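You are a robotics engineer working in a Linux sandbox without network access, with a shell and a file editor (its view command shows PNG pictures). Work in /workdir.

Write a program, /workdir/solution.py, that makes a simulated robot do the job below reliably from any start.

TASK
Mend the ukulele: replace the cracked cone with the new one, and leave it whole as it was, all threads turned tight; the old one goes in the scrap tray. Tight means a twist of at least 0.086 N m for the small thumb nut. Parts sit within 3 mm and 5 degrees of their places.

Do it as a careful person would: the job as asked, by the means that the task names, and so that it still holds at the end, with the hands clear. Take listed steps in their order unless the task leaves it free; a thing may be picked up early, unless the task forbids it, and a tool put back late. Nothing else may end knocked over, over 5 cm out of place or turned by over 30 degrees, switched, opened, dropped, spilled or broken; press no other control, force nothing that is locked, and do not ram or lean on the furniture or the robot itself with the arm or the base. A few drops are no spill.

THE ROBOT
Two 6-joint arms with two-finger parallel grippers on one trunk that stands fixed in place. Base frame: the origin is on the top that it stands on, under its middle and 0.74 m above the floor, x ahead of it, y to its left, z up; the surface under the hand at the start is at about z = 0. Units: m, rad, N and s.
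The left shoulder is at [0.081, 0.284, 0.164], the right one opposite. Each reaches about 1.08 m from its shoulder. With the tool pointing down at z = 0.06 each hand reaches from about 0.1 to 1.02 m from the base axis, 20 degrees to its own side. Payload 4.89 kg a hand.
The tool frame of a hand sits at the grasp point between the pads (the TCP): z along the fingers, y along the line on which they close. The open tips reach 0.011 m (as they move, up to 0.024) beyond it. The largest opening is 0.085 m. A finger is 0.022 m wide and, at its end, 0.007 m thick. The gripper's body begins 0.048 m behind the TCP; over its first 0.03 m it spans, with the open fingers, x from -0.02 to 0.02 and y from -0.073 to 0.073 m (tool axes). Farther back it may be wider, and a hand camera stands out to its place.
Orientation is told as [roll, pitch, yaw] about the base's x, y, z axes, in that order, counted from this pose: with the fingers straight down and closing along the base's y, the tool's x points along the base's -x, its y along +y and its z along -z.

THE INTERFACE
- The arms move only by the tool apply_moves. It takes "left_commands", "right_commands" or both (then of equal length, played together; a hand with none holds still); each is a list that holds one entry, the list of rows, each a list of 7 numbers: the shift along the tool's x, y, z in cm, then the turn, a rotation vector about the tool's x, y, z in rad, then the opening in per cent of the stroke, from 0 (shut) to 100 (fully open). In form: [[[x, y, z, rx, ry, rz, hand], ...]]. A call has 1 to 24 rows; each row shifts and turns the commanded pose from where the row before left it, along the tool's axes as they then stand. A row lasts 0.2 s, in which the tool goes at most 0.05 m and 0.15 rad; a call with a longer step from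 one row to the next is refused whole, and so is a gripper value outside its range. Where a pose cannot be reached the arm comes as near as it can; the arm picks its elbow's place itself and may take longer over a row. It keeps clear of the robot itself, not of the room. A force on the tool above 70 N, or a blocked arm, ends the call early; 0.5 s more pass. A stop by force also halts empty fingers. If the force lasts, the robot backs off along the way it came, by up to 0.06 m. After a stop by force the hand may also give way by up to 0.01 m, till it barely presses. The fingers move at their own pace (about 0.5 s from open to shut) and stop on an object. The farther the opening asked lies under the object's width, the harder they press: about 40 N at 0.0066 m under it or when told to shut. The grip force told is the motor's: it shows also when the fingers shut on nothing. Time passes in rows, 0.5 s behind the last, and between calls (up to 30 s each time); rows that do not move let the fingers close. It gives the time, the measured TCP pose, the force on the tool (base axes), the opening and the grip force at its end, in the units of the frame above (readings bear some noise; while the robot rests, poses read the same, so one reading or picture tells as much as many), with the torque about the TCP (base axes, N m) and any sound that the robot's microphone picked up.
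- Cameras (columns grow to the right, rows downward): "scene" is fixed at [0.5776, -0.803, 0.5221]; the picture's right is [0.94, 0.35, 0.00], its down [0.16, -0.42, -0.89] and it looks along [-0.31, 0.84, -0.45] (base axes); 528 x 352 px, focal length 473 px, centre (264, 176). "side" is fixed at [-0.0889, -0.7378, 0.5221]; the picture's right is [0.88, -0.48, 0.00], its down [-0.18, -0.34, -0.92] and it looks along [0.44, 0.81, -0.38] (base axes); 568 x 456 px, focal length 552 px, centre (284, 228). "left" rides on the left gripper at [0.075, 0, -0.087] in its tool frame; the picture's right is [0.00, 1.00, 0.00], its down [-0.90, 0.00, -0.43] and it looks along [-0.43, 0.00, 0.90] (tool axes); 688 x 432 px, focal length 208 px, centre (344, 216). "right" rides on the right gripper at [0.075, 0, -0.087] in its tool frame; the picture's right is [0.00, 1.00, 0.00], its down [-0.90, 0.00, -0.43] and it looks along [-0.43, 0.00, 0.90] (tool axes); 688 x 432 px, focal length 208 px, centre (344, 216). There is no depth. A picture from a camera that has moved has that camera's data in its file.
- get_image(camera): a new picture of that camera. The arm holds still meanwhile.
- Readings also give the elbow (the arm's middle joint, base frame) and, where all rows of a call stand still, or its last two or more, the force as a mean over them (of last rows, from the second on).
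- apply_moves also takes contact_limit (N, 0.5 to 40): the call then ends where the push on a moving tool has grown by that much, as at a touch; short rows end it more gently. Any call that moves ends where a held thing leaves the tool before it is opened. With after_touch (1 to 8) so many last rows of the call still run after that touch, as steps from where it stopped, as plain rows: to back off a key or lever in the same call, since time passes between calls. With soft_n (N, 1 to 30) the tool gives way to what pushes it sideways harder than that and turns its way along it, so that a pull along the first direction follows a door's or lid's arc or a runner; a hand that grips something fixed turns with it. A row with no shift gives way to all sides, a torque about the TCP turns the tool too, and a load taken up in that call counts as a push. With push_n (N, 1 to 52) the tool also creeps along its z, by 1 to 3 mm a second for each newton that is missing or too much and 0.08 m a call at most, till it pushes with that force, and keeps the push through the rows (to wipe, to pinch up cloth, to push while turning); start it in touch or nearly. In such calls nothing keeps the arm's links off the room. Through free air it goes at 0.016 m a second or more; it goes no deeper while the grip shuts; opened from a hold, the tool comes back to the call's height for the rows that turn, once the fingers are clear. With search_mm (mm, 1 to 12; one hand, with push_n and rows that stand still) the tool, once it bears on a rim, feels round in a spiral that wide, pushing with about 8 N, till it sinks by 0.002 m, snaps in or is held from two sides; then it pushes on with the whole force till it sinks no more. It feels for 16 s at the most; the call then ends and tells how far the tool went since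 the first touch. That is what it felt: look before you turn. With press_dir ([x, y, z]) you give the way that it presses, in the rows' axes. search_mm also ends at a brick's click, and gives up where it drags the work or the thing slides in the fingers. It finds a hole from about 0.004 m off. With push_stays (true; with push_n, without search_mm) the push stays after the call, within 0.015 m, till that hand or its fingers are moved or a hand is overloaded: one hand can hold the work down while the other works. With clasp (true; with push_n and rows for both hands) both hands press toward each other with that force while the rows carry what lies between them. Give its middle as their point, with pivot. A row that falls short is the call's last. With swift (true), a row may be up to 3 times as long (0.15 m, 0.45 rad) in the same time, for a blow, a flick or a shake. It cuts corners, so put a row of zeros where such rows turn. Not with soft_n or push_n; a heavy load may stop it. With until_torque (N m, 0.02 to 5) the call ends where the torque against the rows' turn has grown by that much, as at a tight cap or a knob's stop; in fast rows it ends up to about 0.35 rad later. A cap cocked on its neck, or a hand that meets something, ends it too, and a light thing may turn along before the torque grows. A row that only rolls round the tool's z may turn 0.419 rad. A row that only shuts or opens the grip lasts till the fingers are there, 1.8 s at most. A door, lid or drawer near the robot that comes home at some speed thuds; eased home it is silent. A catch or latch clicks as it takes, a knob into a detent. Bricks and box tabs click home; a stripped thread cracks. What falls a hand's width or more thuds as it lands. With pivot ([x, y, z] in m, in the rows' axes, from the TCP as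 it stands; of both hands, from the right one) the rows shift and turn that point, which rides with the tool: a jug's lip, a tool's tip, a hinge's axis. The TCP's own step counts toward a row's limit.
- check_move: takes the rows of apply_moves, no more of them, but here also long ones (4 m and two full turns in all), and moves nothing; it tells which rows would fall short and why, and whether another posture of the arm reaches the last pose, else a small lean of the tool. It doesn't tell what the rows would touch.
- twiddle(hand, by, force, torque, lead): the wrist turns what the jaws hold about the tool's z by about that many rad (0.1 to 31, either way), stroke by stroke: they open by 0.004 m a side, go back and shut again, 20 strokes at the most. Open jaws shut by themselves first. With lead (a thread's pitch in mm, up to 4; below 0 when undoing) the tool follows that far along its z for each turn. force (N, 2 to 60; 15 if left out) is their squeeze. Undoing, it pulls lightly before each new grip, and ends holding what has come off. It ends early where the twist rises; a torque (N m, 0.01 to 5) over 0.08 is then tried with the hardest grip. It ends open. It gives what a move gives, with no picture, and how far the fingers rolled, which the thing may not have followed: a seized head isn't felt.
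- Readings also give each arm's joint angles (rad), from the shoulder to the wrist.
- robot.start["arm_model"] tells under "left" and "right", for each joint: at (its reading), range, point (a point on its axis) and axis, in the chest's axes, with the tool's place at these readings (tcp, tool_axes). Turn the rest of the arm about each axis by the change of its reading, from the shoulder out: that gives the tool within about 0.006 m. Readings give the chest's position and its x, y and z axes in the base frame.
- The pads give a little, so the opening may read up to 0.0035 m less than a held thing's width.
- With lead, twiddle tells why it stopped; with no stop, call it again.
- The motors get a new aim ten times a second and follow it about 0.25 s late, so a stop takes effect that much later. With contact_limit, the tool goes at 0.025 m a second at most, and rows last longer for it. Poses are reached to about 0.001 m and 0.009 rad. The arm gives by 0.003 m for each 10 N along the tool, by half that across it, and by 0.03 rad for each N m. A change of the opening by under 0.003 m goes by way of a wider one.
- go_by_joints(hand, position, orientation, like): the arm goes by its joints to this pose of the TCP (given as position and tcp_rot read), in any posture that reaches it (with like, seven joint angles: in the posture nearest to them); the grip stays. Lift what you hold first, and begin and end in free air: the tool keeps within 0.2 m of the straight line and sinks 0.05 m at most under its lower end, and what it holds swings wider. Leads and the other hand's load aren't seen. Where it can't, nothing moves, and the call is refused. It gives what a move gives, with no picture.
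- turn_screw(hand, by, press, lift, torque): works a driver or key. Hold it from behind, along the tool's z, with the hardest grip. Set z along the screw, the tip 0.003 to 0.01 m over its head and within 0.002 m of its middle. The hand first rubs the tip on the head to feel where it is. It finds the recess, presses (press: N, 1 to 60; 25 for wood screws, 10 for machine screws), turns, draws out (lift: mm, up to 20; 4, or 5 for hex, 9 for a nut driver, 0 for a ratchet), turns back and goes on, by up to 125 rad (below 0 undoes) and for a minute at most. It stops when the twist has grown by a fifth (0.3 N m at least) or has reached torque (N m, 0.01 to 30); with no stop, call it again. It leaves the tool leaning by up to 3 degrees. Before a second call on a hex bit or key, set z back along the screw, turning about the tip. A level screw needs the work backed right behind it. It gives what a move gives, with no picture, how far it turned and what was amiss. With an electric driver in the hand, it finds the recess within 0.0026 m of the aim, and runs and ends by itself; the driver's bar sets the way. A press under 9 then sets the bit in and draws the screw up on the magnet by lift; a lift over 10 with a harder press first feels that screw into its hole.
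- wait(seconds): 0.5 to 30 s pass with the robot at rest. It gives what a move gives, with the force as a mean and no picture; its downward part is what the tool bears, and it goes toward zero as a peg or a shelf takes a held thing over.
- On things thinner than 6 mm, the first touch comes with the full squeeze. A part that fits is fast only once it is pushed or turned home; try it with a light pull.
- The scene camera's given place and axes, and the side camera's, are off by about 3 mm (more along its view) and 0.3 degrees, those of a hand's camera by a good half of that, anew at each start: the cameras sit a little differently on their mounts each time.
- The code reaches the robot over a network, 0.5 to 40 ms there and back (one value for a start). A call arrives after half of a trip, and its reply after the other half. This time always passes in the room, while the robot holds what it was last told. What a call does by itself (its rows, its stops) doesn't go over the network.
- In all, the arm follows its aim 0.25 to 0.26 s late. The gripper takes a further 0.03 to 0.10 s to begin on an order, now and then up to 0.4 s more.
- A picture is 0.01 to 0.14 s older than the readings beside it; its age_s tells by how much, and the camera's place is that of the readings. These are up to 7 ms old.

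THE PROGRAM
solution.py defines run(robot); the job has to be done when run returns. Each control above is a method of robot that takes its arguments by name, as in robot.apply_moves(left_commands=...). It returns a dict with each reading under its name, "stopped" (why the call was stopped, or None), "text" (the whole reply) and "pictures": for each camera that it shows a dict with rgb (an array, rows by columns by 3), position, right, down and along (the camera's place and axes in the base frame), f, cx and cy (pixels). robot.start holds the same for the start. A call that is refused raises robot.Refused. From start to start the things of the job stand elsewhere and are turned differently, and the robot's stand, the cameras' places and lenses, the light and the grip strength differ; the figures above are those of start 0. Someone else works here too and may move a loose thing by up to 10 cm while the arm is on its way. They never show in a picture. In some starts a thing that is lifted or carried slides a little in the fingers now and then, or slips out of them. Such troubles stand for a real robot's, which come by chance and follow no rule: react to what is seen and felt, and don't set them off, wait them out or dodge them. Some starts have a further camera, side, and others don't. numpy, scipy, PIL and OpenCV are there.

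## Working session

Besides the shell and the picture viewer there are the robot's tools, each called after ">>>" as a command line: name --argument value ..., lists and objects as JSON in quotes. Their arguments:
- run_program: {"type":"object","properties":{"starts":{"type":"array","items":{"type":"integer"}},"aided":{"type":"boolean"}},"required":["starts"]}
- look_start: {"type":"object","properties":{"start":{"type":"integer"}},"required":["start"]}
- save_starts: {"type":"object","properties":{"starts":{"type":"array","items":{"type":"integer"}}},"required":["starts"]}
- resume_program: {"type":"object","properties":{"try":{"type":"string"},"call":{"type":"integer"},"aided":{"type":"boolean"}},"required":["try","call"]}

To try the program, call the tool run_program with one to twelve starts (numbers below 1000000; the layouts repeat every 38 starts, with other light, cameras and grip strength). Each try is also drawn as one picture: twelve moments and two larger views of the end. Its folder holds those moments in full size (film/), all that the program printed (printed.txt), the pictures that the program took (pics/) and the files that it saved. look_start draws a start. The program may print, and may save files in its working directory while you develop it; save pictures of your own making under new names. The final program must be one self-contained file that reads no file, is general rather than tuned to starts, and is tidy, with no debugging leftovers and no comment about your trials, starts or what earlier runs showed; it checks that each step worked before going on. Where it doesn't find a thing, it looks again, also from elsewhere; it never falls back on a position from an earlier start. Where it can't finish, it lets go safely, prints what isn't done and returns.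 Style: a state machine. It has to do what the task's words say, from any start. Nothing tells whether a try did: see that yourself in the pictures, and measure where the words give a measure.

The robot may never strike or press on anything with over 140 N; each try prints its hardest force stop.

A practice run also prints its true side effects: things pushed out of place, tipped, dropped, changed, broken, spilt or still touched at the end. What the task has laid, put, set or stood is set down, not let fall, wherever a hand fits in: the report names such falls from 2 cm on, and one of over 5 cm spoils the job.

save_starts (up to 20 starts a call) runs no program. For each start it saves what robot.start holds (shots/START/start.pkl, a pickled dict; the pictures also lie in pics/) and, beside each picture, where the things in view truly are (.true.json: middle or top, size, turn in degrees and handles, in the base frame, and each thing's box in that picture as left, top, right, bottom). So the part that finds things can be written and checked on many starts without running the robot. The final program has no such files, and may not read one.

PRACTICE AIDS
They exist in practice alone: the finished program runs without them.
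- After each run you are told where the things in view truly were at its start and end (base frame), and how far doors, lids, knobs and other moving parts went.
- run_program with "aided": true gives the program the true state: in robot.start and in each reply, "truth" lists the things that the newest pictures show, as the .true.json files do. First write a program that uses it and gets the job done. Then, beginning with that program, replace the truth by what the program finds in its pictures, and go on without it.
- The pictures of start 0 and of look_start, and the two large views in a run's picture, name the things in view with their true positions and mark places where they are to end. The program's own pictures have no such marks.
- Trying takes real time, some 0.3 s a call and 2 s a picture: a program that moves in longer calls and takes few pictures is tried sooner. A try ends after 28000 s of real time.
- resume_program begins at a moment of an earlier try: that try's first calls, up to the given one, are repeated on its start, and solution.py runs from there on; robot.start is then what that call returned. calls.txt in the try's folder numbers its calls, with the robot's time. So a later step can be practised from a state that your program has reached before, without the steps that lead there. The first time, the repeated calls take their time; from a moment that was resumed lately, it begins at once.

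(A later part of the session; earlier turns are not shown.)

```bash
cd /workdir; cat dev/src/a_geom.py dev/src/b_vision.py
```

```text
"""Mend the resonator ukulele: take it apart, scrap the cracked cone, fit the new one, rebuild it.

The job runs as a state machine (see Job). Everything is found with the hand cameras by fitting
the outlines of the known shapes to the pictures. A hand's frame has its origin at the TCP and its
z pointing from the fingers to the wrist; a thing's frame has its origin under its middle and z up.
"""
import copy
import enum
import math

import cv2
import numpy as np
from scipy.ndimage import minimum_filter1d
from scipy.optimize import least_squares
from scipy.spatial.transform import Rotation

PI = math.pi
MM = 0.001
TOOL_AXES = np.array([-1.0, 1.0, -1.0])     # hand axes to tool axes, and back
LEVEL = np.array([MM, MM, 0, 0.01, 0, 0])   # the ways in which a thing that stands level can be off


# ---------------------------------------------------------------- frames

def frames(values):
    """The 4 x 4 poses for rows of x, y, z, yaw, pitch and roll."""
    poses = np.tile(np.eye(4), (len(values), 1, 1))
    poses[:, :3, :3] = Rotation.from_euler("xyz", values[:, :2:-1]).as_matrix()
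    poses[:, :3, 3] = values[:, :3]
    return poses


def frame(x=0.0, y=0.0, z=0.0, yaw=0.0, pitch=0.0, roll=0.0):
    return frames(np.array([[x, y, z, yaw, pitch, roll]]))[0]


def frame_mm(x=0.0, y=0.0, z=0.0, yaw=0.0):
    return frame(x * MM, y * MM, z * MM, yaw)


def place_of(pose):
    return pose[..., :3, 3]


def angles_of(pose):
    """Yaw, pitch and roll."""
    return Rotation.from_matrix(pose[:3, :3]).as_euler("xyz")[::-1]


def angle_of(pose):
    return Rotation.from_matrix(pose[:3, :3]).magnitude()


def tilt_of(pose):
    return np.arccos(np.clip(pose[..., 2, 2], -1.0, 1.0))


def raised(pose, height):
    return frame(z=height) @ pose


def apply(pose, points):
    return points @ pose[:3, :3].T + pose[:3, 3]


def apply_each(poses, points):
    return points @ poses[:, :3, :3].transpose(0, 2, 1) + poses[:, None, :3, 3]


def wrap(angle, period=2 * PI):
    return (angle + period / 2) % period - period / 2


def unit(vectors):
    return vectors / (np.linalg.norm(vectors, axis=-1, keepdims=True) + 1e-12)


def apart(first, second):
    """The level distance between two poses."""
    return float(np.linalg.norm(place_of(first)[:2] - place_of(second)[:2]))


def thinned(points, count):
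    return points[::max(1, len(points) // count)]


inverse = np.linalg.inv


# ---------------------------------------------------------------- pictures

def ramp(value, low, high):
    return np.clip((value - low) / (high - low), 0.0, 1.0)


def finger_reach(gap):
    """How far the finger tips reach beyond the TCP at this opening."""
    return float(np.interp(gap, [0.017, 0.025, 0.039, 0.051, 0.085],
                           [0.0243, 0.0239, 0.0227, 0.0208, 0.0108]))


def finger_sections(gap):
    """Cuts through one half of the gripper from its tip up: half width, from y, to y and z in mm."""
    tip, inner = -finger_reach(gap) / MM, gap / 2 / MM
    return np.array([(11.5, inner - 0.3, inner + 8.5, tip - 0.5),
                     (12.0, inner - 0.3, inner + 10, tip + 18),
                     (14.0, inner - 0.3, inner + 24, tip + 36),
                     (16.0, inner / 2 - 2, inner / 2 + 50, 45.0),
                     (22.0, -10.0, 60.0, 55.0),
                     (30.0, -10.0, 60.0, 80.0)])


def shades_of(rgb):
    """Maps that are about 1 higher on things of one colour than around them."""
    rgb = rgb.astype(np.float32)
    red, green, blue = rgb[..., 0], rgb[..., 1], rgb[..., 2]
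    peak = rgb.max(axis=2)
    level = peak + 12
    light = np.log(rgb.mean(axis=2) + 10) / 0.7
    red_lead, green_lead = (red - green) / level, (green - blue) / level
    brass = ramp(green_lead, 0.18, 0.40) * ramp(red_lead, 0.45, 0.35)
    wooden = ramp(abs(red_lead - 0.20), 0.12, 0.09) * ramp(abs(green_lead - 0.23), 0.11, 0.08)
    slope_u, slope_v = (cv2.Sobel(light, cv2.CV_32F, *way, scale=1 / 8) for way in ((1, 0), (0, 1)))
    uu, uv, vv = (cv2.GaussianBlur(product, (0, 0), 1.2)
                  for product in (slope_u * slope_u, slope_u * slope_v, slope_v * slope_v))
    return {
        "rgb": rgb,
        "grain": np.dstack([uu - vv, 2 * uv]) / (uu + vv + 0.0008)[..., None],
        "blue": ramp(blue - red, -30, 60),
        "brass": brass,
        "not brass": 1 - brass,
        "grey": ramp((peak - rgb.min(axis=2)) / level, 0.38, 0.18),
        "red": ramp(red_lead, 0.33, 0.50),
        "wood": wooden * ramp(light - np.average(light, weights=wooden + 1e-6), -0.8, -0.6),
        "light": light,
        "dark": -light,
        "change": light,
    }


class View:
    """A hand camera's picture, with the pose that the hand had."""

    def __init__(self, picture, hand, mount, gap):
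        self.shades = shades_of(picture["rgb"])
        self.focal = float(picture["f"])
        self.middle = np.array([picture["cx"], picture["cy"]], float) - 0.5
        self.hand = hand
        self.set_mount(mount)
        self.shades["seen"] = self._past_fingers(gap)

    def set_mount(self, mount):
        self.eye = place_of(self.hand @ mount)
        self.to_camera = inverse(self.hand @ mount)

    def _past_fingers(self, gap):
        """1 where the gripper does not hide the room."""
        seen = np.ones(self.shades["light"].shape, np.float32)
        for side in (1, -1):
            corners = [[(x, side * y, z) for x in (-wide, wide) for y in (near, far)]
                       for wide, near, far, z in finger_sections(gap)]
            for lower, upper in zip(corners, corners[1:]):
                self._hide(seen, apply(self.hand, np.array(lower + upper) * MM))
        return seen

    def without(self, points):
        """The same view, with the part of it that these points cover counted as hidden."""
        view = copy.copy(self)
        view.shades = dict(self.shades, seen=self.shades["seen"].copy())
        view._hide(view.shades["seen"], points)
        return view

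    def _hide(self, seen, points):
        cv2.fillConvexPoly(seen, cv2.convexHull(np.round(self.project(points)).astype(np.int32)), 0.0)

    def project(self, points):
        local = apply(self.to_camera, points)
        return self.middle + self.focal * local[..., :2] / np.maximum(local[..., 2:], 0.005)

    def sample(self, shade, pixels):
        """A shade at these pixels, which come in rows and columns."""
        return cv2.remap(self.shades[shade], pixels.astype(np.float32), None, cv2.INTER_LINEAR)

    def flatten(self, shade, grid, height):
        """A shade as it lies on a level plane, seen from above."""
        return self.sample(shade, self.project(np.dstack([grid, np.full(grid.shape[:2], height)])))

    def trace(self, pose, points, tangents):
        """The pixels of a thing's edge points and their outward directions in the picture."""
        pixels = self.project(apply(pose, points))
        along = unit(self.project(apply(pose, points + 0.1 * MM * tangents)) - pixels)
        return pixels, np.stack([-along[:, 1], along[:, 0]], axis=1)


def grid_round(centre, half, cell):
    steps = np.arange(-round(half / cell), round(half / cell) + 1) * cell
    return np.dstack(np.meshgrid(centre[0] + steps, centre[1] + steps, indexing="ij"))


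# ---------------------------------------------------------------- shapes (given in mm)

def ring(radius, z, x=0.0, y=0.0, count=32):
    turn = np.arange(count) * 2 * PI / count
    return np.stack([x + radius * np.cos(turn), y + radius * np.sin(turn), np.full(count, z)], 1)


def drum(radius, bottom, top, count=32):
    return np.vstack([ring(radius, bottom, count=count), ring(radius, top, count=count)])


def block(xs, ys, zs):
    return np.array([(x, y, z) for x in xs for y in ys for z in zs], float)


class Edges:
    """A group of edges across which one shade falls. The shade "change" may also rise."""

    weight = 1.0

    def drop(self, inner, outer):
        return abs(inner - outer) * 2 if self.shade == "change" else inner - outer


class Lines(Edges):
    """Closed edges on a thing's top. Going along each, the shade is high on the left."""

    def __init__(self, shade, *loops):
        self.shade = shade
        self.points = np.vstack(loops) * MM
        self.tangents = unit(np.vstack([np.roll(p, -1, 0) - np.roll(p, 1, 0) for p in loops]))

    def edges(self, view, pose):
        return self.points, self.tangents


class Bores(Lines):
    """The mouths of holes that go through a thing, from its top down to z = 0."""

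    def __init__(self, shade, *loops, weight=1.0):
        super().__init__(shade, *loops)
        self.weight = weight

    def edges(self, view, pose):
        if unit(view.eye - place_of(pose)) @ pose[:3, 2] > 0:
            return self.points, self.tangents
        return self.points * [1, 1, 0], -self.tangents


class Solids(Edges):
    """Convex bodies of one shade, whose joint silhouette is the edge."""

    def __init__(self, shade, *bodies):
        self.shade = shade
        self.bodies = [body * MM for body in bodies]
        self.points = np.vstack(self.bodies)

    def edges(self, view, pose):
        shadows = [view.project(apply(pose, body)).astype(np.float32) for body in self.bodies]
        orders = [cv2.convexHull(s, clockwise=True, returnPoints=False).ravel() for s in shadows]
        hulls = [shadow[order] for shadow, order in zip(shadows, orders)]
        points, tangents = [], []
        for body, order, hull in zip(self.bodies, orders, hulls):
            sides = np.roll(hull, -1, 0) - hull
            lengths = np.linalg.norm(sides, axis=1) + 1e-9
            ends = np.cumsum(lengths)
            run = (np.arange(64) + 0.5) * ends[-1] / 64
            side = np.searchsorted(ends, run)
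            share = (1 - (ends[side] - run) / lengths[side])[:, None]
            corners, steps = body[order], np.roll(body[order], -1, 0) - body[order]
            bare = [all(cv2.pointPolygonTest(other, (float(u), float(v)), True) < -0.3
                        for other in hulls if other is not hull)
                    for u, v in hull[side] + share * sides[side]]
            points.append((corners[side] + share * steps[side])[bare])
            tangents.append(unit(steps[side])[bare])
        return np.vstack(points), np.vstack(tangents)


class Shape:
    """What a thing looks like: its edges, and its plan view if it is searched for on a plane."""

    def __init__(self, *groups, plan=None):
        self.groups = groups
        self.plan = plan if plan is None else plan * MM
        self.points = np.vstack([group.points for group in groups])
        self.centre = frame(*(self.points.min(axis=0) + self.points.max(axis=0)) / 2)
        self.size = np.linalg.norm(self.points - place_of(self.centre), axis=1).max()

    def scores(self, view, poses):
        """For each of some nearby poses, the share of the edges in view that show there, sharp or blurred."""
        poses = np.asarray(poses)
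        middle = poses[np.argmin(((poses - poses.mean(axis=0)) ** 2).sum(axis=(1, 2)))]
        total = 0.0
        for group in self.groups:
            points, tangents = group.edges(view, middle)
            outward = view.trace(middle, points, tangents)[1]
            pixels = view.project(apply_each(poses, points))
            for slack in (1.25, 2.5):
                inner, outer = pixels - slack * outward, pixels + slack * outward
                seen = view.sample("seen", inner) * view.sample("seen", outer)
                drop = group.drop(view.sample(group.shade, inner), view.sample(group.shade, outer))
                total += group.weight * (seen * ramp(drop, 0.1, 0.5)).sum(1) / np.maximum(seen.sum(1), len(points) / 4)
        return total / sum(2 * group.weight for group in self.groups)

    def score(self, view, pose):
        return float(self.scores(view, [pose])[0])

    def match(self, view, pose, reach):
        """Looks for each edge within reach pixels. Gives a function: how far a pose misses them."""
        steps = np.arange(-reach - 3.25, reach + 3.26, 0.5)
        between = steps[3:-4] + 0.25
        window = (abs(between) <= reach) * (1 - abs(between) / (4 * reach))
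        found = []
        for group in self.groups:
            points, tangents = group.edges(view, pose)
            pixels, outward = view.trace(pose, points, tangents)
            across = pixels[:, None] + steps[:, None] * outward[:, None]
            shade = view.sample(group.shade, across)
            right_way = ramp(group.drop(shade[:, :-7], shade[:, 7:]), 0.15, 0.5)
            change = np.linalg.norm(np.diff(view.sample("rgb", across), axis=1), axis=2)[:, 3:-3]
            best = (cv2.blur(change, (3, 1)) * right_way * window).argmax(axis=1)
            mass = change ** 2 * (abs(between - between[best, None]) <= 1.01)
            edge = pixels + ((mass * between).sum(1) / (mass.sum(1) + 1e-9))[:, None] * outward
            seen = view.sample("seen", edge[:, None] + np.array([[-1.5], [1.5]]) * outward[:, None])
            found.append((points, edge, outward, right_way[np.arange(len(best)), best] * seen.min(1)))
        points, edge, outward, weight = (np.concatenate(column) for column in zip(*found))
        return lambda at: weight * ((view.project(apply(at, points)) - edge) * outward).sum(1)

    def spots(self, view, centre, half, level, yaws, count):
        """The likeliest poses for the thing standing at this level, by its plan view."""
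        size = np.linalg.norm(self.plan[:, :2], axis=1).max()
        cell = min(size / 6, 4 * MM)
        grid = grid_round(centre, half + size, cell)
        height = level + self.plan[0, 2]
        seen = view.flatten("seen", grid, height)
        shade = view.flatten(self.groups[0].shade, grid, height)
        shade = np.where(seen > 0.99, shade - np.median(shade), 0).astype(np.float32)
        radius = round(size / cell) + 5
        answers = []
        for yaw in yaws:
            inside = np.zeros((2 * radius + 1,) * 2, np.float32)
            corners = apply(frame(yaw=yaw), self.plan)[:, 1::-1] / cell + radius
            cv2.fillPoly(inside, [np.round(corners).astype(np.int32)], 1.0)
            core = cv2.erode(inside, np.ones((3, 3)))
            band = cv2.dilate(inside, np.ones((9, 9))) - cv2.dilate(inside, np.ones((3, 3)))
            kernel = core / core.sum() - band / band.sum()
            answers.append(cv2.filter2D(shade, -1, kernel, borderType=cv2.BORDER_CONSTANT))
        best, turn = np.max(answers, axis=0), np.argmax(answers, axis=0)
        best[np.linalg.norm(grid - centre[:2], axis=2) > half] = 0
        poses = []
        while len(poses) < count and best.max() > 0.12:
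            at = np.unravel_index(best.argmax(), best.shape)
            poses.append(frame(*grid[at], level, yaws[turn[at]]))
            best[np.linalg.norm(grid - grid[at], axis=2) < size] = 0
        return poses

    def scan(self, views, pose, spread, pivot=None, counts=9):
        """The best pose on a grid of shifts and turns about the pivot, up to spread each way."""
        pivot = pose if pivot is None else pivot
        axes = [np.linspace(-1, 1, n) if s else [0.0] for s, n in zip(spread, np.broadcast_to(counts, 6))]
        shares = np.stack(np.meshgrid(*axes, indexing="ij"), axis=-1).reshape(-1, 6)
        poses = pivot @ frames(shares * spread) @ inverse(pivot) @ pose
        scores = sum(self.scores(view, poses) for view in views)
        return poses[np.argmax(scores - 0.005 * (shares ** 2).sum(1))]

    def fit(self, views, pose, spread, pivot=None):
        """Draws a nearly right pose onto the edges in the pictures. Gives the pose and its score."""
        pivot = pose if pivot is None else pivot
        spread = np.array(spread, float)
        free = np.flatnonzero(spread)
        rest = inverse(pivot) @ pose

        def moved(values):
            change = np.zeros(6)
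            change[free] = values * spread[free]
            return pivot @ frame(*change) @ rest

        def misses(values):
            at = moved(values)
            return np.concatenate([match(at) for match in matches] + [0.5 * values])

        values = np.zeros(len(free))
        for reach in (3.0, 2.0, 1.5):
            matches = [self.match(view, moved(values), reach) for view in views]
            values = least_squares(misses, values, loss="cauchy", f_scale=reach / 4, max_nfev=12).x
        pose = moved(values)
        return pose, float(np.mean([self.score(view, pose) for view in views]))

    def find_near(self, views, pose, spread, pivot=None, counts=9):
        return self.fit(views, self.scan(views, pose, spread, pivot, counts), spread, pivot)

    def contrast(self, view, poses, band):
        """A broad measure of how the thing stands out at each pose, however that is turned."""
        compass = ring(1.0, 0.0, count=24)[:, :2]
        blobs = [group for group in self.groups if isinstance(group, Solids) and group.shade != "change"]
        blobs = blobs or self.groups[:1]
        total = 0.0
        for group in blobs:
            pixels = view.project(apply_each(poses, thinned(group.points, 32))).astype(np.float32)
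            rim = np.take_along_axis(pixels, (compass[::2] @ pixels.transpose(0, 2, 1)).argmax(2)[..., None], 1)
            rim = np.stack([rim, (rim + np.roll(rim, -1, 1)) / 2], axis=2).reshape(len(poses), -1, 2)
            spokes = rim - rim.mean(axis=1, keepdims=True)
            slack = band * np.linalg.norm(spokes, axis=2, keepdims=True).mean(axis=1, keepdims=True)
            inner, outer = rim - band * spokes, rim + slack * compass
            within = np.minimum(view.sample(group.shade, inner), view.sample(group.shade, rim - 2 * band * spokes))
            drop = within - view.sample(group.shade, outer)
            seen = view.sample("seen", inner) * view.sample("seen", outer)
            total += (seen * ramp(drop, 0.0, 0.6)).sum(1) / np.maximum(seen.sum(1), 16)
        return total / len(blobs)

    def hunt(self, views, poses, doubt, spin):
        """Climbs from many random poses to those that suit the pictures best. Gives them in order."""
        chance = np.random.default_rng(0)
        stride = np.array([self.size] * 3 + [1.5 * spin, 1.5, 1.5])

        def rate(some, band):
            return np.concatenate([np.mean([self.contrast(view, lot, band) for view in views], axis=0) - doubt(lot)
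                                   for lot in np.array_split(some, len(some) // 2000 + 1)])

        for kept, band in ((600, 0.3), (400, 0.2), (250, 0.12), (150, 0.07)):
            scores = rate(poses, band)
            best = np.argsort(-scores)[:kept]
            poses, scores = poses[best], scores[best]
            for _ in range(25):
                steps = chance.normal(size=(len(poses), 6)) * stride * band * chance.random((len(poses), 1))
                tried = poses @ self.centre @ frames(steps) @ inverse(self.centre)
                rated = rate(tried, band)
                poses[rated > scores] = tried[rated > scores]
                scores = np.maximum(scores, rated)
        order = np.argsort(-scores)
        return poses[order[scores[order] > 0.15]]

    def unlike(self, poses, count, turns_count):
        """The first few of these poses that differ from each other in place, or else in tilt."""
        marks = np.hstack([place_of(poses @ self.centre) / self.size / (1 if turns_count else 4),
                           poses[:, :3, 2] * turns_count, poses[:, :3, 1] * turns_count * (self.size > 0.02)])
        chosen, left = [], np.ones(len(poses), bool)
        while len(chosen) < count and left.any():
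            chosen.append(poses[left.argmax()])
            left &= np.linalg.norm(marks - marks[left.argmax()], axis=1) > 0.35
        return chosen


def calibrate(views, shape, pose, mount):
    """Finds where the camera truly sits on its hand, from several views of one level thing."""
    spread = np.array([3 * MM] * 3 + [0.01] * 3 + [10 * MM, 10 * MM, 0.05])

    def unpack(values):
        change = values * spread
        seat = mount @ frame(*change[:6])
        for view in views:
            view.set_mount(seat)
        return seat, pose @ frame(change[6], change[7], 0.0, change[8])

    def misses(values):
        at = unpack(values)[1]
        return np.concatenate([match(at) for match in matches] + [0.5 * values])

    values = np.zeros(9)
    for reach in (8.0, 5.0, 3.0, 2.0, 1.5):
        matches = [shape.match(view, unpack(values)[1], reach) for view in views]
        values = least_squares(misses, values, loss="cauchy", f_scale=reach / 4, max_nfev=15).x
    mount, pose = unpack(values)
    return mount, pose, min(shape.score(view, pose) for view in views)
```

```bash
cd /workdir; cat dev/src/c_shapes.py dev/src/d_arm.py
```

```text
# ---------------------------------------------------------------- the things (mm)

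# The ukulele's frame lies on its top, over the middle of the well, with the neck toward -y.
TOP_HEIGHT = 73 * MM
BODY_RADII = [      # the edge of the painted top round (0, -50), from the tail on, every 3 degrees
    156.9, 157.0, 157.2, 157.6, 158.1, 158.6, 159.1, 159.6, 159.8, 159.9, 159.5, 158.7, 157.4,
    155.5, 153.3, 150.7, 147.7, 144.3, 140.6, 136.6, 132.3, 127.8, 123.0, 118.1, 113.1, 108.0,
    102.9, 97.9, 93.4, 89.5, 86.3, 83.7, 81.7, 80.3, 79.4, 79.0, 79.0, 79.5, 80.6, 82.4, 84.8,
    88.6, 93.9, 101.1, 110.0, 119.4, 128.2, 135.5, 141.4, 146.4, 150.4, 153.2, 155.2, 156.4,
    157.3, 157.6, 157.6, 157.5, 157.3, 157.1, 157.0]


def body_outline():
    radii = np.array(BODY_RADII + BODY_RADII[-2:0:-1])
    turn = np.radians(3 * np.arange(len(radii)))
    return np.stack([-radii * np.sin(turn), radii * np.cos(turn) - 50, np.full(len(radii), -0.25)], 1)


def plate_holes():
    """The four fields of sound holes in the cover plate."""
    return [ring(2.3, 2.0, radius * math.cos(turn), radius * math.sin(turn), count=6)
            for radius, count in ((40, 3), (50, 4), (60, 5), (69, 4))
            for quarter in range(4)
            for turn in (quarter + 0.5) * PI / 2 + (np.arange(count) - (count - 1) / 2) * 9.6 / radius]


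def oblong(half_x, half_y, z):
    return np.array([(half_x, -half_y, z), (half_x, half_y, z), (-half_x, half_y, z), (-half_x, -half_y, z)], float)


class RidgedCone(Shape):
    """A cone may have the colour of what lies round it, so it is told by the run of its ridges."""

    def __init__(self):
        super().__init__(Lines("change", ring(74, 1, count=64)), Lines("change", ring(20, 27), ring(10.5, 27)))
        self.ridges = Lines("light", *(ring(radius, (74 - radius) * 0.39, count=25) for radius in range(26, 73, 5)))

    def contrast(self, view, poses, band=None):
        pixels = view.project(apply_each(poses, self.ridges.points))
        ahead = view.project(apply_each(poses, self.ridges.points + 0.1 * MM * self.ridges.tangents))
        along = unit(ahead - pixels)
        grain = view.sample("grain", pixels)
        agree = (grain[..., 0] * (along[..., 1] ** 2 - along[..., 0] ** 2)
                 - grain[..., 1] * 2 * along[..., 0] * along[..., 1])
        seen = view.sample("seen", pixels)
        return 1.25 * (seen * agree).sum(1) / np.maximum(seen.sum(1), seen.shape[1] * 0.6)

    def scores(self, view, poses):
        return (super().scores(view, poses) + self.contrast(view, np.asarray(poses))) / 2


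BODY = Shape(Lines("blue", body_outline()), plan=body_outline())
TRAY = Shape(Solids("red", block((-88.5, 88.5), (-88.5, 88.5), (0, 35))), plan=oblong(90, 90, 25))
BRIGHT_CONE = Shape(Solids("grey", np.vstack([drum(74, 0, 1.9, count=64), ring(20, 27)])), plan=ring(74, 2))
CONE = RidgedCone()
PLATE = Shape(Lines("grey", ring(92, 2, count=72)), Lines("dark", *plate_holes()))
NUT = Shape(Solids("brass", drum(8.7, 6, 14.8), drum(5.8, 0, 6)), Bores("dark", ring(2.3, 14.8, count=24)))
FALLEN_NUT = Shape(NUT.groups[0], Solids("change", drum(8.9, 6, 14.9), drum(5.9, 0, 6)),
                   Bores("dark", ring(2.3, 14.8, count=8), weight=0.4))
TAILPIECE = Shape(Solids("brass", block((-17, 17), (-25, 25), (0, 3)), block((-17, 17), (-25, -18), (0, 11.4))),
                  Bores("not brass", ring(2.4, 3, count=12), ring(2.1, 3, y=19, count=12), weight=0.5))
BISCUIT = Shape(Solids("dark", drum(20, 6, 13.5)), Solids("light", block((-17.8, 17.8), (-2, 2), (13.5, 21.5))))


# ---------------------------------------------------------------- room and bulk

def spaced(start, end, step=1.0):
    return np.linspace(start, end, math.ceil(np.linalg.norm(np.subtract(end, start)) / step) + 1)


def lathed(*profile):
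    """Points on the surface that a profile of radii and heights sweeps round z."""
    return np.vstack([ring(radius, z, count=math.ceil(2 * PI * radius) + 1)
                      for start, end in zip(profile, profile[1:]) for radius, z in spaced(start, end)])


def slab(xs, ys, zs, step=1.0):
    return block(spaced(*xs, step), spaced(*ys, step), spaced(*zs, step))


def hand_bulk(gap):
    """Points on the fingers, the gripper, the camera and the wrist."""
    sections = finger_sections(gap)
    cuts = np.vstack([spaced(lower, upper, 9.0) for lower, upper in zip(sections, sections[1:])])
    half = np.vstack([block(np.linspace(-wide, wide, 5), (near, far), [z]) for wide, near, far, z in cuts])
    camera = slab((-97, -27), (-25, 25), (72, 72), 14.0)
    wrist = [ring(48, z, count=10) for z in (110, 170, 230)]
    return np.vstack([half, half * [1, -1, 1], camera, *wrist]) * MM


class Relief:
    """A map of how high the things on the table reach."""

    CELL = 1.5 * MM
    CORNER = np.array([-0.15, -0.55])

    def __init__(self, heights=None):
        self.heights = np.zeros((640, 800), np.float32) if heights is None else heights

    def _cells(self, points):
        cells = np.round((points[..., :2] - self.CORNER) / self.CELL).astype(np.int32)
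        return np.clip(cells, 0, np.array(self.heights.shape, np.int32) - 1)

    def paint(self, pose, outline):
        """Sets the height within a level outline that is given in mm."""
        corners = apply(pose, outline * MM)
        cv2.fillPoly(self.heights, [self._cells(corners)[:, ::-1].copy()], float(corners[0, 2]))

    def add(self, points):
        np.maximum.at(self.heights, tuple(self._cells(points).T), points[:, 2].astype(np.float32))

    def grown(self, reach):
        """The same map with everything wider by this much, or narrower if that is below 0."""
        size = 2 * round(abs(reach) / self.CELL) + 1
        disc = cv2.getStructuringElement(cv2.MORPH_ELLIPSE, (size, size))
        return Relief((cv2.dilate if reach > 0 else cv2.erode)(self.heights, disc))

    def under(self, points):
        cells = self._cells(points)
        return self.heights[cells[..., 0], cells[..., 1]]

    def clearance(self, poses, bulk):
        """For each pose of a thing, by how much it could sink before it touches."""
        lots = (apply_each(lot, bulk) for lot in np.array_split(poses, len(poses) * len(bulk) // 500000 + 1))
        return np.concatenate([(points[..., 2] - self.under(points)).min(axis=1) for points in lots])


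def bare_relief(body, tray):
    """The table with the ukulele's body in its cradle, the scrap tray and the leaflet."""
    relief = Relief()
    sunk = -TOP_HEIGHT / MM
    relief.paint(body @ frame_mm(y=-60), oblong(120, 187, sunk + 6))
    for x, y in block((-89, 89), (100, -86, -205), [0])[:, :2]:
        relief.paint(body, ring(11, sunk + 45, x, y))
    relief.paint(body, (body_outline() + [0, 50, 0]) * [1.025, 1.02, 0] - [0, 50, 0])
    relief.paint(body, ring(75.5, -28, count=72))
    relief.paint(body @ frame_mm(y=-380), oblong(24, 244, 7))
    for x, y, top in ((0, 84, 14), (0, 103, 8), (66, -52, 11), (-66, -52, 11)):
        relief.paint(body, ring(2.2, top, x, y))
    if tray is not None:
        relief.paint(tray, oblong(91, 91, 35))
        relief.paint(tray, oblong(85, 85, 4))
    # The leaflet leans away behind the ukulele, on the right of the tray.
    end = (body[1, 3] + 0.17 if tray is None else tray[1, 3] - 0.115) / MM
    for rise in range(10, 280, 10):
        front = body[0, 3] / MM + 134 + rise * 0.6
        relief.paint(frame_mm(front + 300, end - 500), oblong(300, 500, rise))
    return relief


# ---------------------------------------------------------------- the arms

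HIGH = 0.40     # a height of the hand that clears everything on the table


class Trouble(Exception):
    """A step did not work out; it may be tried again."""


class Arm:
    """One arm with its gripper and its hand camera."""

    STROKE = 0.085
    UPPER, FORE, ASIDE, AHEAD, TOOL = 0.425, 0.392, 0.134, 0.1, 0.242   # the links, from the shoulder to the TCP
    NEAREST = 0.255     # how close to its own foot the hand can work
    REST_ROUTES = {     # bearing from the arm's foot, distance from it, height and yaw of the hand
        "left": [(-0.7, 0.34, 0.62, -0.3), (-1.2, 0.29, 0.66, -0.8), (-1.7, 0.28, 0.66, -1.2)],
        "right": [(-0.2, 0.36, 0.60, 0.0), (-0.85, 0.28, 0.66, -1.3)],
    }

    def __init__(self, robot, side):
        self.robot, self.side = robot, side
        self.sign = 1 if side == "left" else -1
        self.read(robot.start)
        self.opening = self.STROKE
        self.mid_yaw = -0.9 * self.sign                     # the middle of the wrist's range
        self.easy_yaw = 0.0 if side == "left" else PI / 2   # the yaw at which it likes to work
        self.resting = False
        self.calibrated = False
        self.hurried = False        # whether the last move was fast enough to leave a sway
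        self.wall = np.inf          # the y up to which the room is free
        self.shoulder = np.add(robot.start["chest position"], robot.start["arm_model"][side]["point"][0])
        self.foot = self.shoulder[:2]
        picture = robot.start["pictures"][side]
        camera = np.eye(4)
        camera[:3] = np.stack([picture[key] for key in ("right", "down", "along", "position")], axis=1)
        self.mount = inverse(self.pose) @ camera

    def read(self, reply):
        roll, pitch, yaw = reply[self.side + "_tcp_rot"]
        joints = reply[self.side + "_joint angles"]
        wound = (joints[6] - joints[0]) * self.sign
        self.values = np.array([*reply[self.side + "_position"], wound + wrap(yaw - wound), pitch, roll])
        self.pose = frame(*self.values)
        self.gap = reply[self.side + "_finger_gap"]
        return reply

    def look(self):
        if self.hurried:
            self._stand()
        picture = self.robot.get_image(camera=self.side)["pictures"][self.side]
        return View(picture, self.pose, self.mount, self.gap)

    def values_of(self, pose):
        """A pose's x, y, z, yaw, pitch and roll, with the wrist wound the way that has room."""
        yaw, pitch, roll = angles_of(pose)
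        about = self.values[3] if abs(wrap(yaw - self.values[3])) < 0.4 else self.mid_yaw
        return np.array([*place_of(pose), about + wrap(yaw - about), pitch, roll])

    def _poses(self, way, step, turn=0.14):
        """Evenly spaced poses from where the hand is through the given values."""
        way = np.vstack([self.values, way])
        legs = np.diff(way, axis=0)
        lengths = np.maximum(np.linalg.norm(legs[:, :3], axis=1) / step, abs(legs[:, 3:]).sum(1) / turn)
        run = np.cumsum([0.0, *(lengths + 1e-9)])
        marks = np.linspace(0, run[-1], math.ceil(run[-1]) + 1)
        return frames(np.stack([np.interp(marks, run, column) for column in way.T], axis=1))

    def _commands(self, poses):
        changes = inverse(poses[:-1]) @ poses[1:]
        turns = Rotation.from_matrix(changes[:, :3, :3]).as_rotvec()
        rows = np.column_stack([place_of(changes) * TOOL_AXES * 100, turns * TOOL_AXES,
                                np.full(len(changes), self.opening / self.STROKE * 100)])
        return {self.side + "_commands": [rows.tolist()]}

    def _play(self, poses, **options):
        """Goes from pose to pose. Tells whether a touch that was asked for ended the move."""
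        last = inverse(poses[-2]) @ poses[-1]
        self.hurried = np.linalg.norm(place_of(last)) > 6 * MM or angle_of(last) > 0.03
        for first in range(0, len(poses) - 1, 24):
            lot = poses[first:first + 25]
            stopped = self.read(self.robot.apply_moves(**self._commands(lot), **options))["stopped"]
            if stopped and "left the tool" in stopped:
                raise Trouble("the part left the fingers")
            if stopped and "blocked" in stopped:
                self._retrace(lot)
                raise Trouble(f"the {self.side} arm has met something")
            if stopped and not options:
                raise Trouble(f"the {self.side} arm was stopped on its way")
            if stopped:
                return True
            distance, angle = self.misses(lot[-1])
            if distance > 0.012 or angle > 0.08:
                raise Trouble(f"the {self.side} arm cannot get there")
        return False

    def _retrace(self, poses):
        """Goes a little way back from what has blocked the arm, and keeps farther from the wall."""
        back = self.values_of(poses[0]) - self.values
        share = 0.03 / max(np.linalg.norm(back[:3]), 0.03)
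        self.read(self.robot.apply_moves(**self._commands(self._poses([self.values + share * back], 0.01))))
        self.wall -= 0.015

    def _stand(self, count=1, **options):
        return self._play(np.array([self.pose] * (count + 1)), **options)

    def misses(self, target):
        """The distance and the angle by which the hand is off a pose."""
        change = inverse(target) @ self.pose
        return np.linalg.norm(place_of(change)), angle_of(change)

    def room(self, hands):
        """For poses of the hand: by how much the arm stays within its reach and off the wall."""
        wrists = place_of(hands) + self.TOOL * hands[..., :3, 2] - self.shoulder
        far = np.maximum(np.linalg.norm(wrists[..., :2], axis=-1), self.ASIDE)
        bearing = np.arctan2(wrists[..., 1], wrists[..., 0]) + self.sign * np.arcsin(self.ASIDE / far)
        out, up = np.sqrt(far ** 2 - self.ASIDE ** 2) - self.AHEAD, wrists[..., 2]
        span = np.hypot(out, up)
        bend = np.arccos(np.clip((self.UPPER ** 2 + span ** 2 - self.FORE ** 2) / (2 * self.UPPER * span), -1, 1))
        elbow = self.UPPER * np.cos(np.arctan2(up, out) + bend)
        leftmost = self.foot[1] + np.maximum(out * np.sin(bearing), elbow * np.sin(bearing))
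        return np.min([far - self.NEAREST, self.UPPER + self.FORE - 0.005 - span, self.wall - 0.065 - leftmost], axis=0)

    def room_over(self, places):
        """The least room that the arm has while it works on things at these places on the table."""
        hands = np.tile(np.eye(4), places.shape[:-1] + (3, 1, 1))
        hands[..., :2, 3], hands[..., 2, 3] = places[..., None, :2], (0.04, 0.1, 0.16)
        return self.room(hands).min(axis=-1)

    def reaches(self, target):
        """Whether the arm can get to a pose by way of a point over it."""
        if self.room(target) < -0.012:
            return False
        poses = self._poses([self.values_of(raised(target, 0.03)), self.values_of(target)], 0.1, 0.45)
        return not any("fall short" in key for key in self.robot.check_move(**self._commands(poses)))

    def follow(self, way, step, **options):
        """Goes through the given values, where nothing should be in the way."""
        if self._play(self._poses(way, step), **options):
            raise Trouble(f"something is in the way of the {self.side} hand")

    def move(self, target, step=0.04, **options):
        self.follow([self.values_of(target)], step, **options)

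    def settle(self, target, within=0.35 * MM):
        """Works off the small error that friction leaves after a move."""
        for _ in range(10):
            distance, angle = self.misses(target)
            if apart(self.pose, target) < within and distance < 3 * within and angle < 20 * within:
                break
            share = 1.0 if distance > 2 * MM else 0.7
            self._play(self._poses([self.values + share * (self.values_of(target) - self.values)], 0.02))

    def feel_to(self, target, force=3.0, step=MM):
        """Goes slowly toward a pose. Tells whether it touched something."""
        return self._play(self._poses([self.values_of(target)], step), contact_limit=force)

    def back_off(self, distance):
        self.move(self.pose @ frame(z=distance), 0.01)

    def wriggle(self, width_mm):
        """Presses a held part lightly and feels round for the hole or stud under it."""
        self._stand(2, push_n=5, search_mm=width_mm)

    def open_to(self, width):
        width = min(width, self.STROKE)
        if width != self.opening:
            self.opening = width
            self._stand()

    def shut(self):
        self.opening = 0.0
        self._stand(2)

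    def twiddle(self, turn, force, torque):
        """Turns a nut between open fingers, tightening if turn is above 0. Gives why it stopped and how far it went."""
        reply = self.read(self.robot.twiddle(hand=self.side, by=turn, force=force, torque=torque,
                                             lead=math.copysign(0.05, turn)))
        stopped = reply["stopped"] or ""
        self.opening = 0.0 if "come off" in stopped else self.gap
        return stopped, abs(reply.get("fingers rolled", 0.0))

    def rise_to(self, height, step=0.04):
        if self.pose[2, 3] < height - 2 * MM:
            self.move(raised(self.pose, height - self.pose[2, 3]), step)

    def _rest_route(self):
        return [frame(*(self.foot + far * np.array([math.cos(bearing), math.sin(bearing)])), height, yaw)
                for bearing, far, height, yaw in self.REST_ROUTES[self.side]]

    def rest(self):
        """Folds the arm up, out of the other one's way."""
        if not self.resting:
            self.rise_to(HIGH)
            for pose in self._rest_route():
                self.move(pose)
            self.resting = True

    def wake(self, pose):
        """Brings the hand from its rest, or from the start, to a high pose."""
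        if self.resting:
            for pose in self._rest_route()[-2::-1]:
                self.move(pose)
            self.resting = False
        self.rise_to(HIGH)
        self.move(pose)
```

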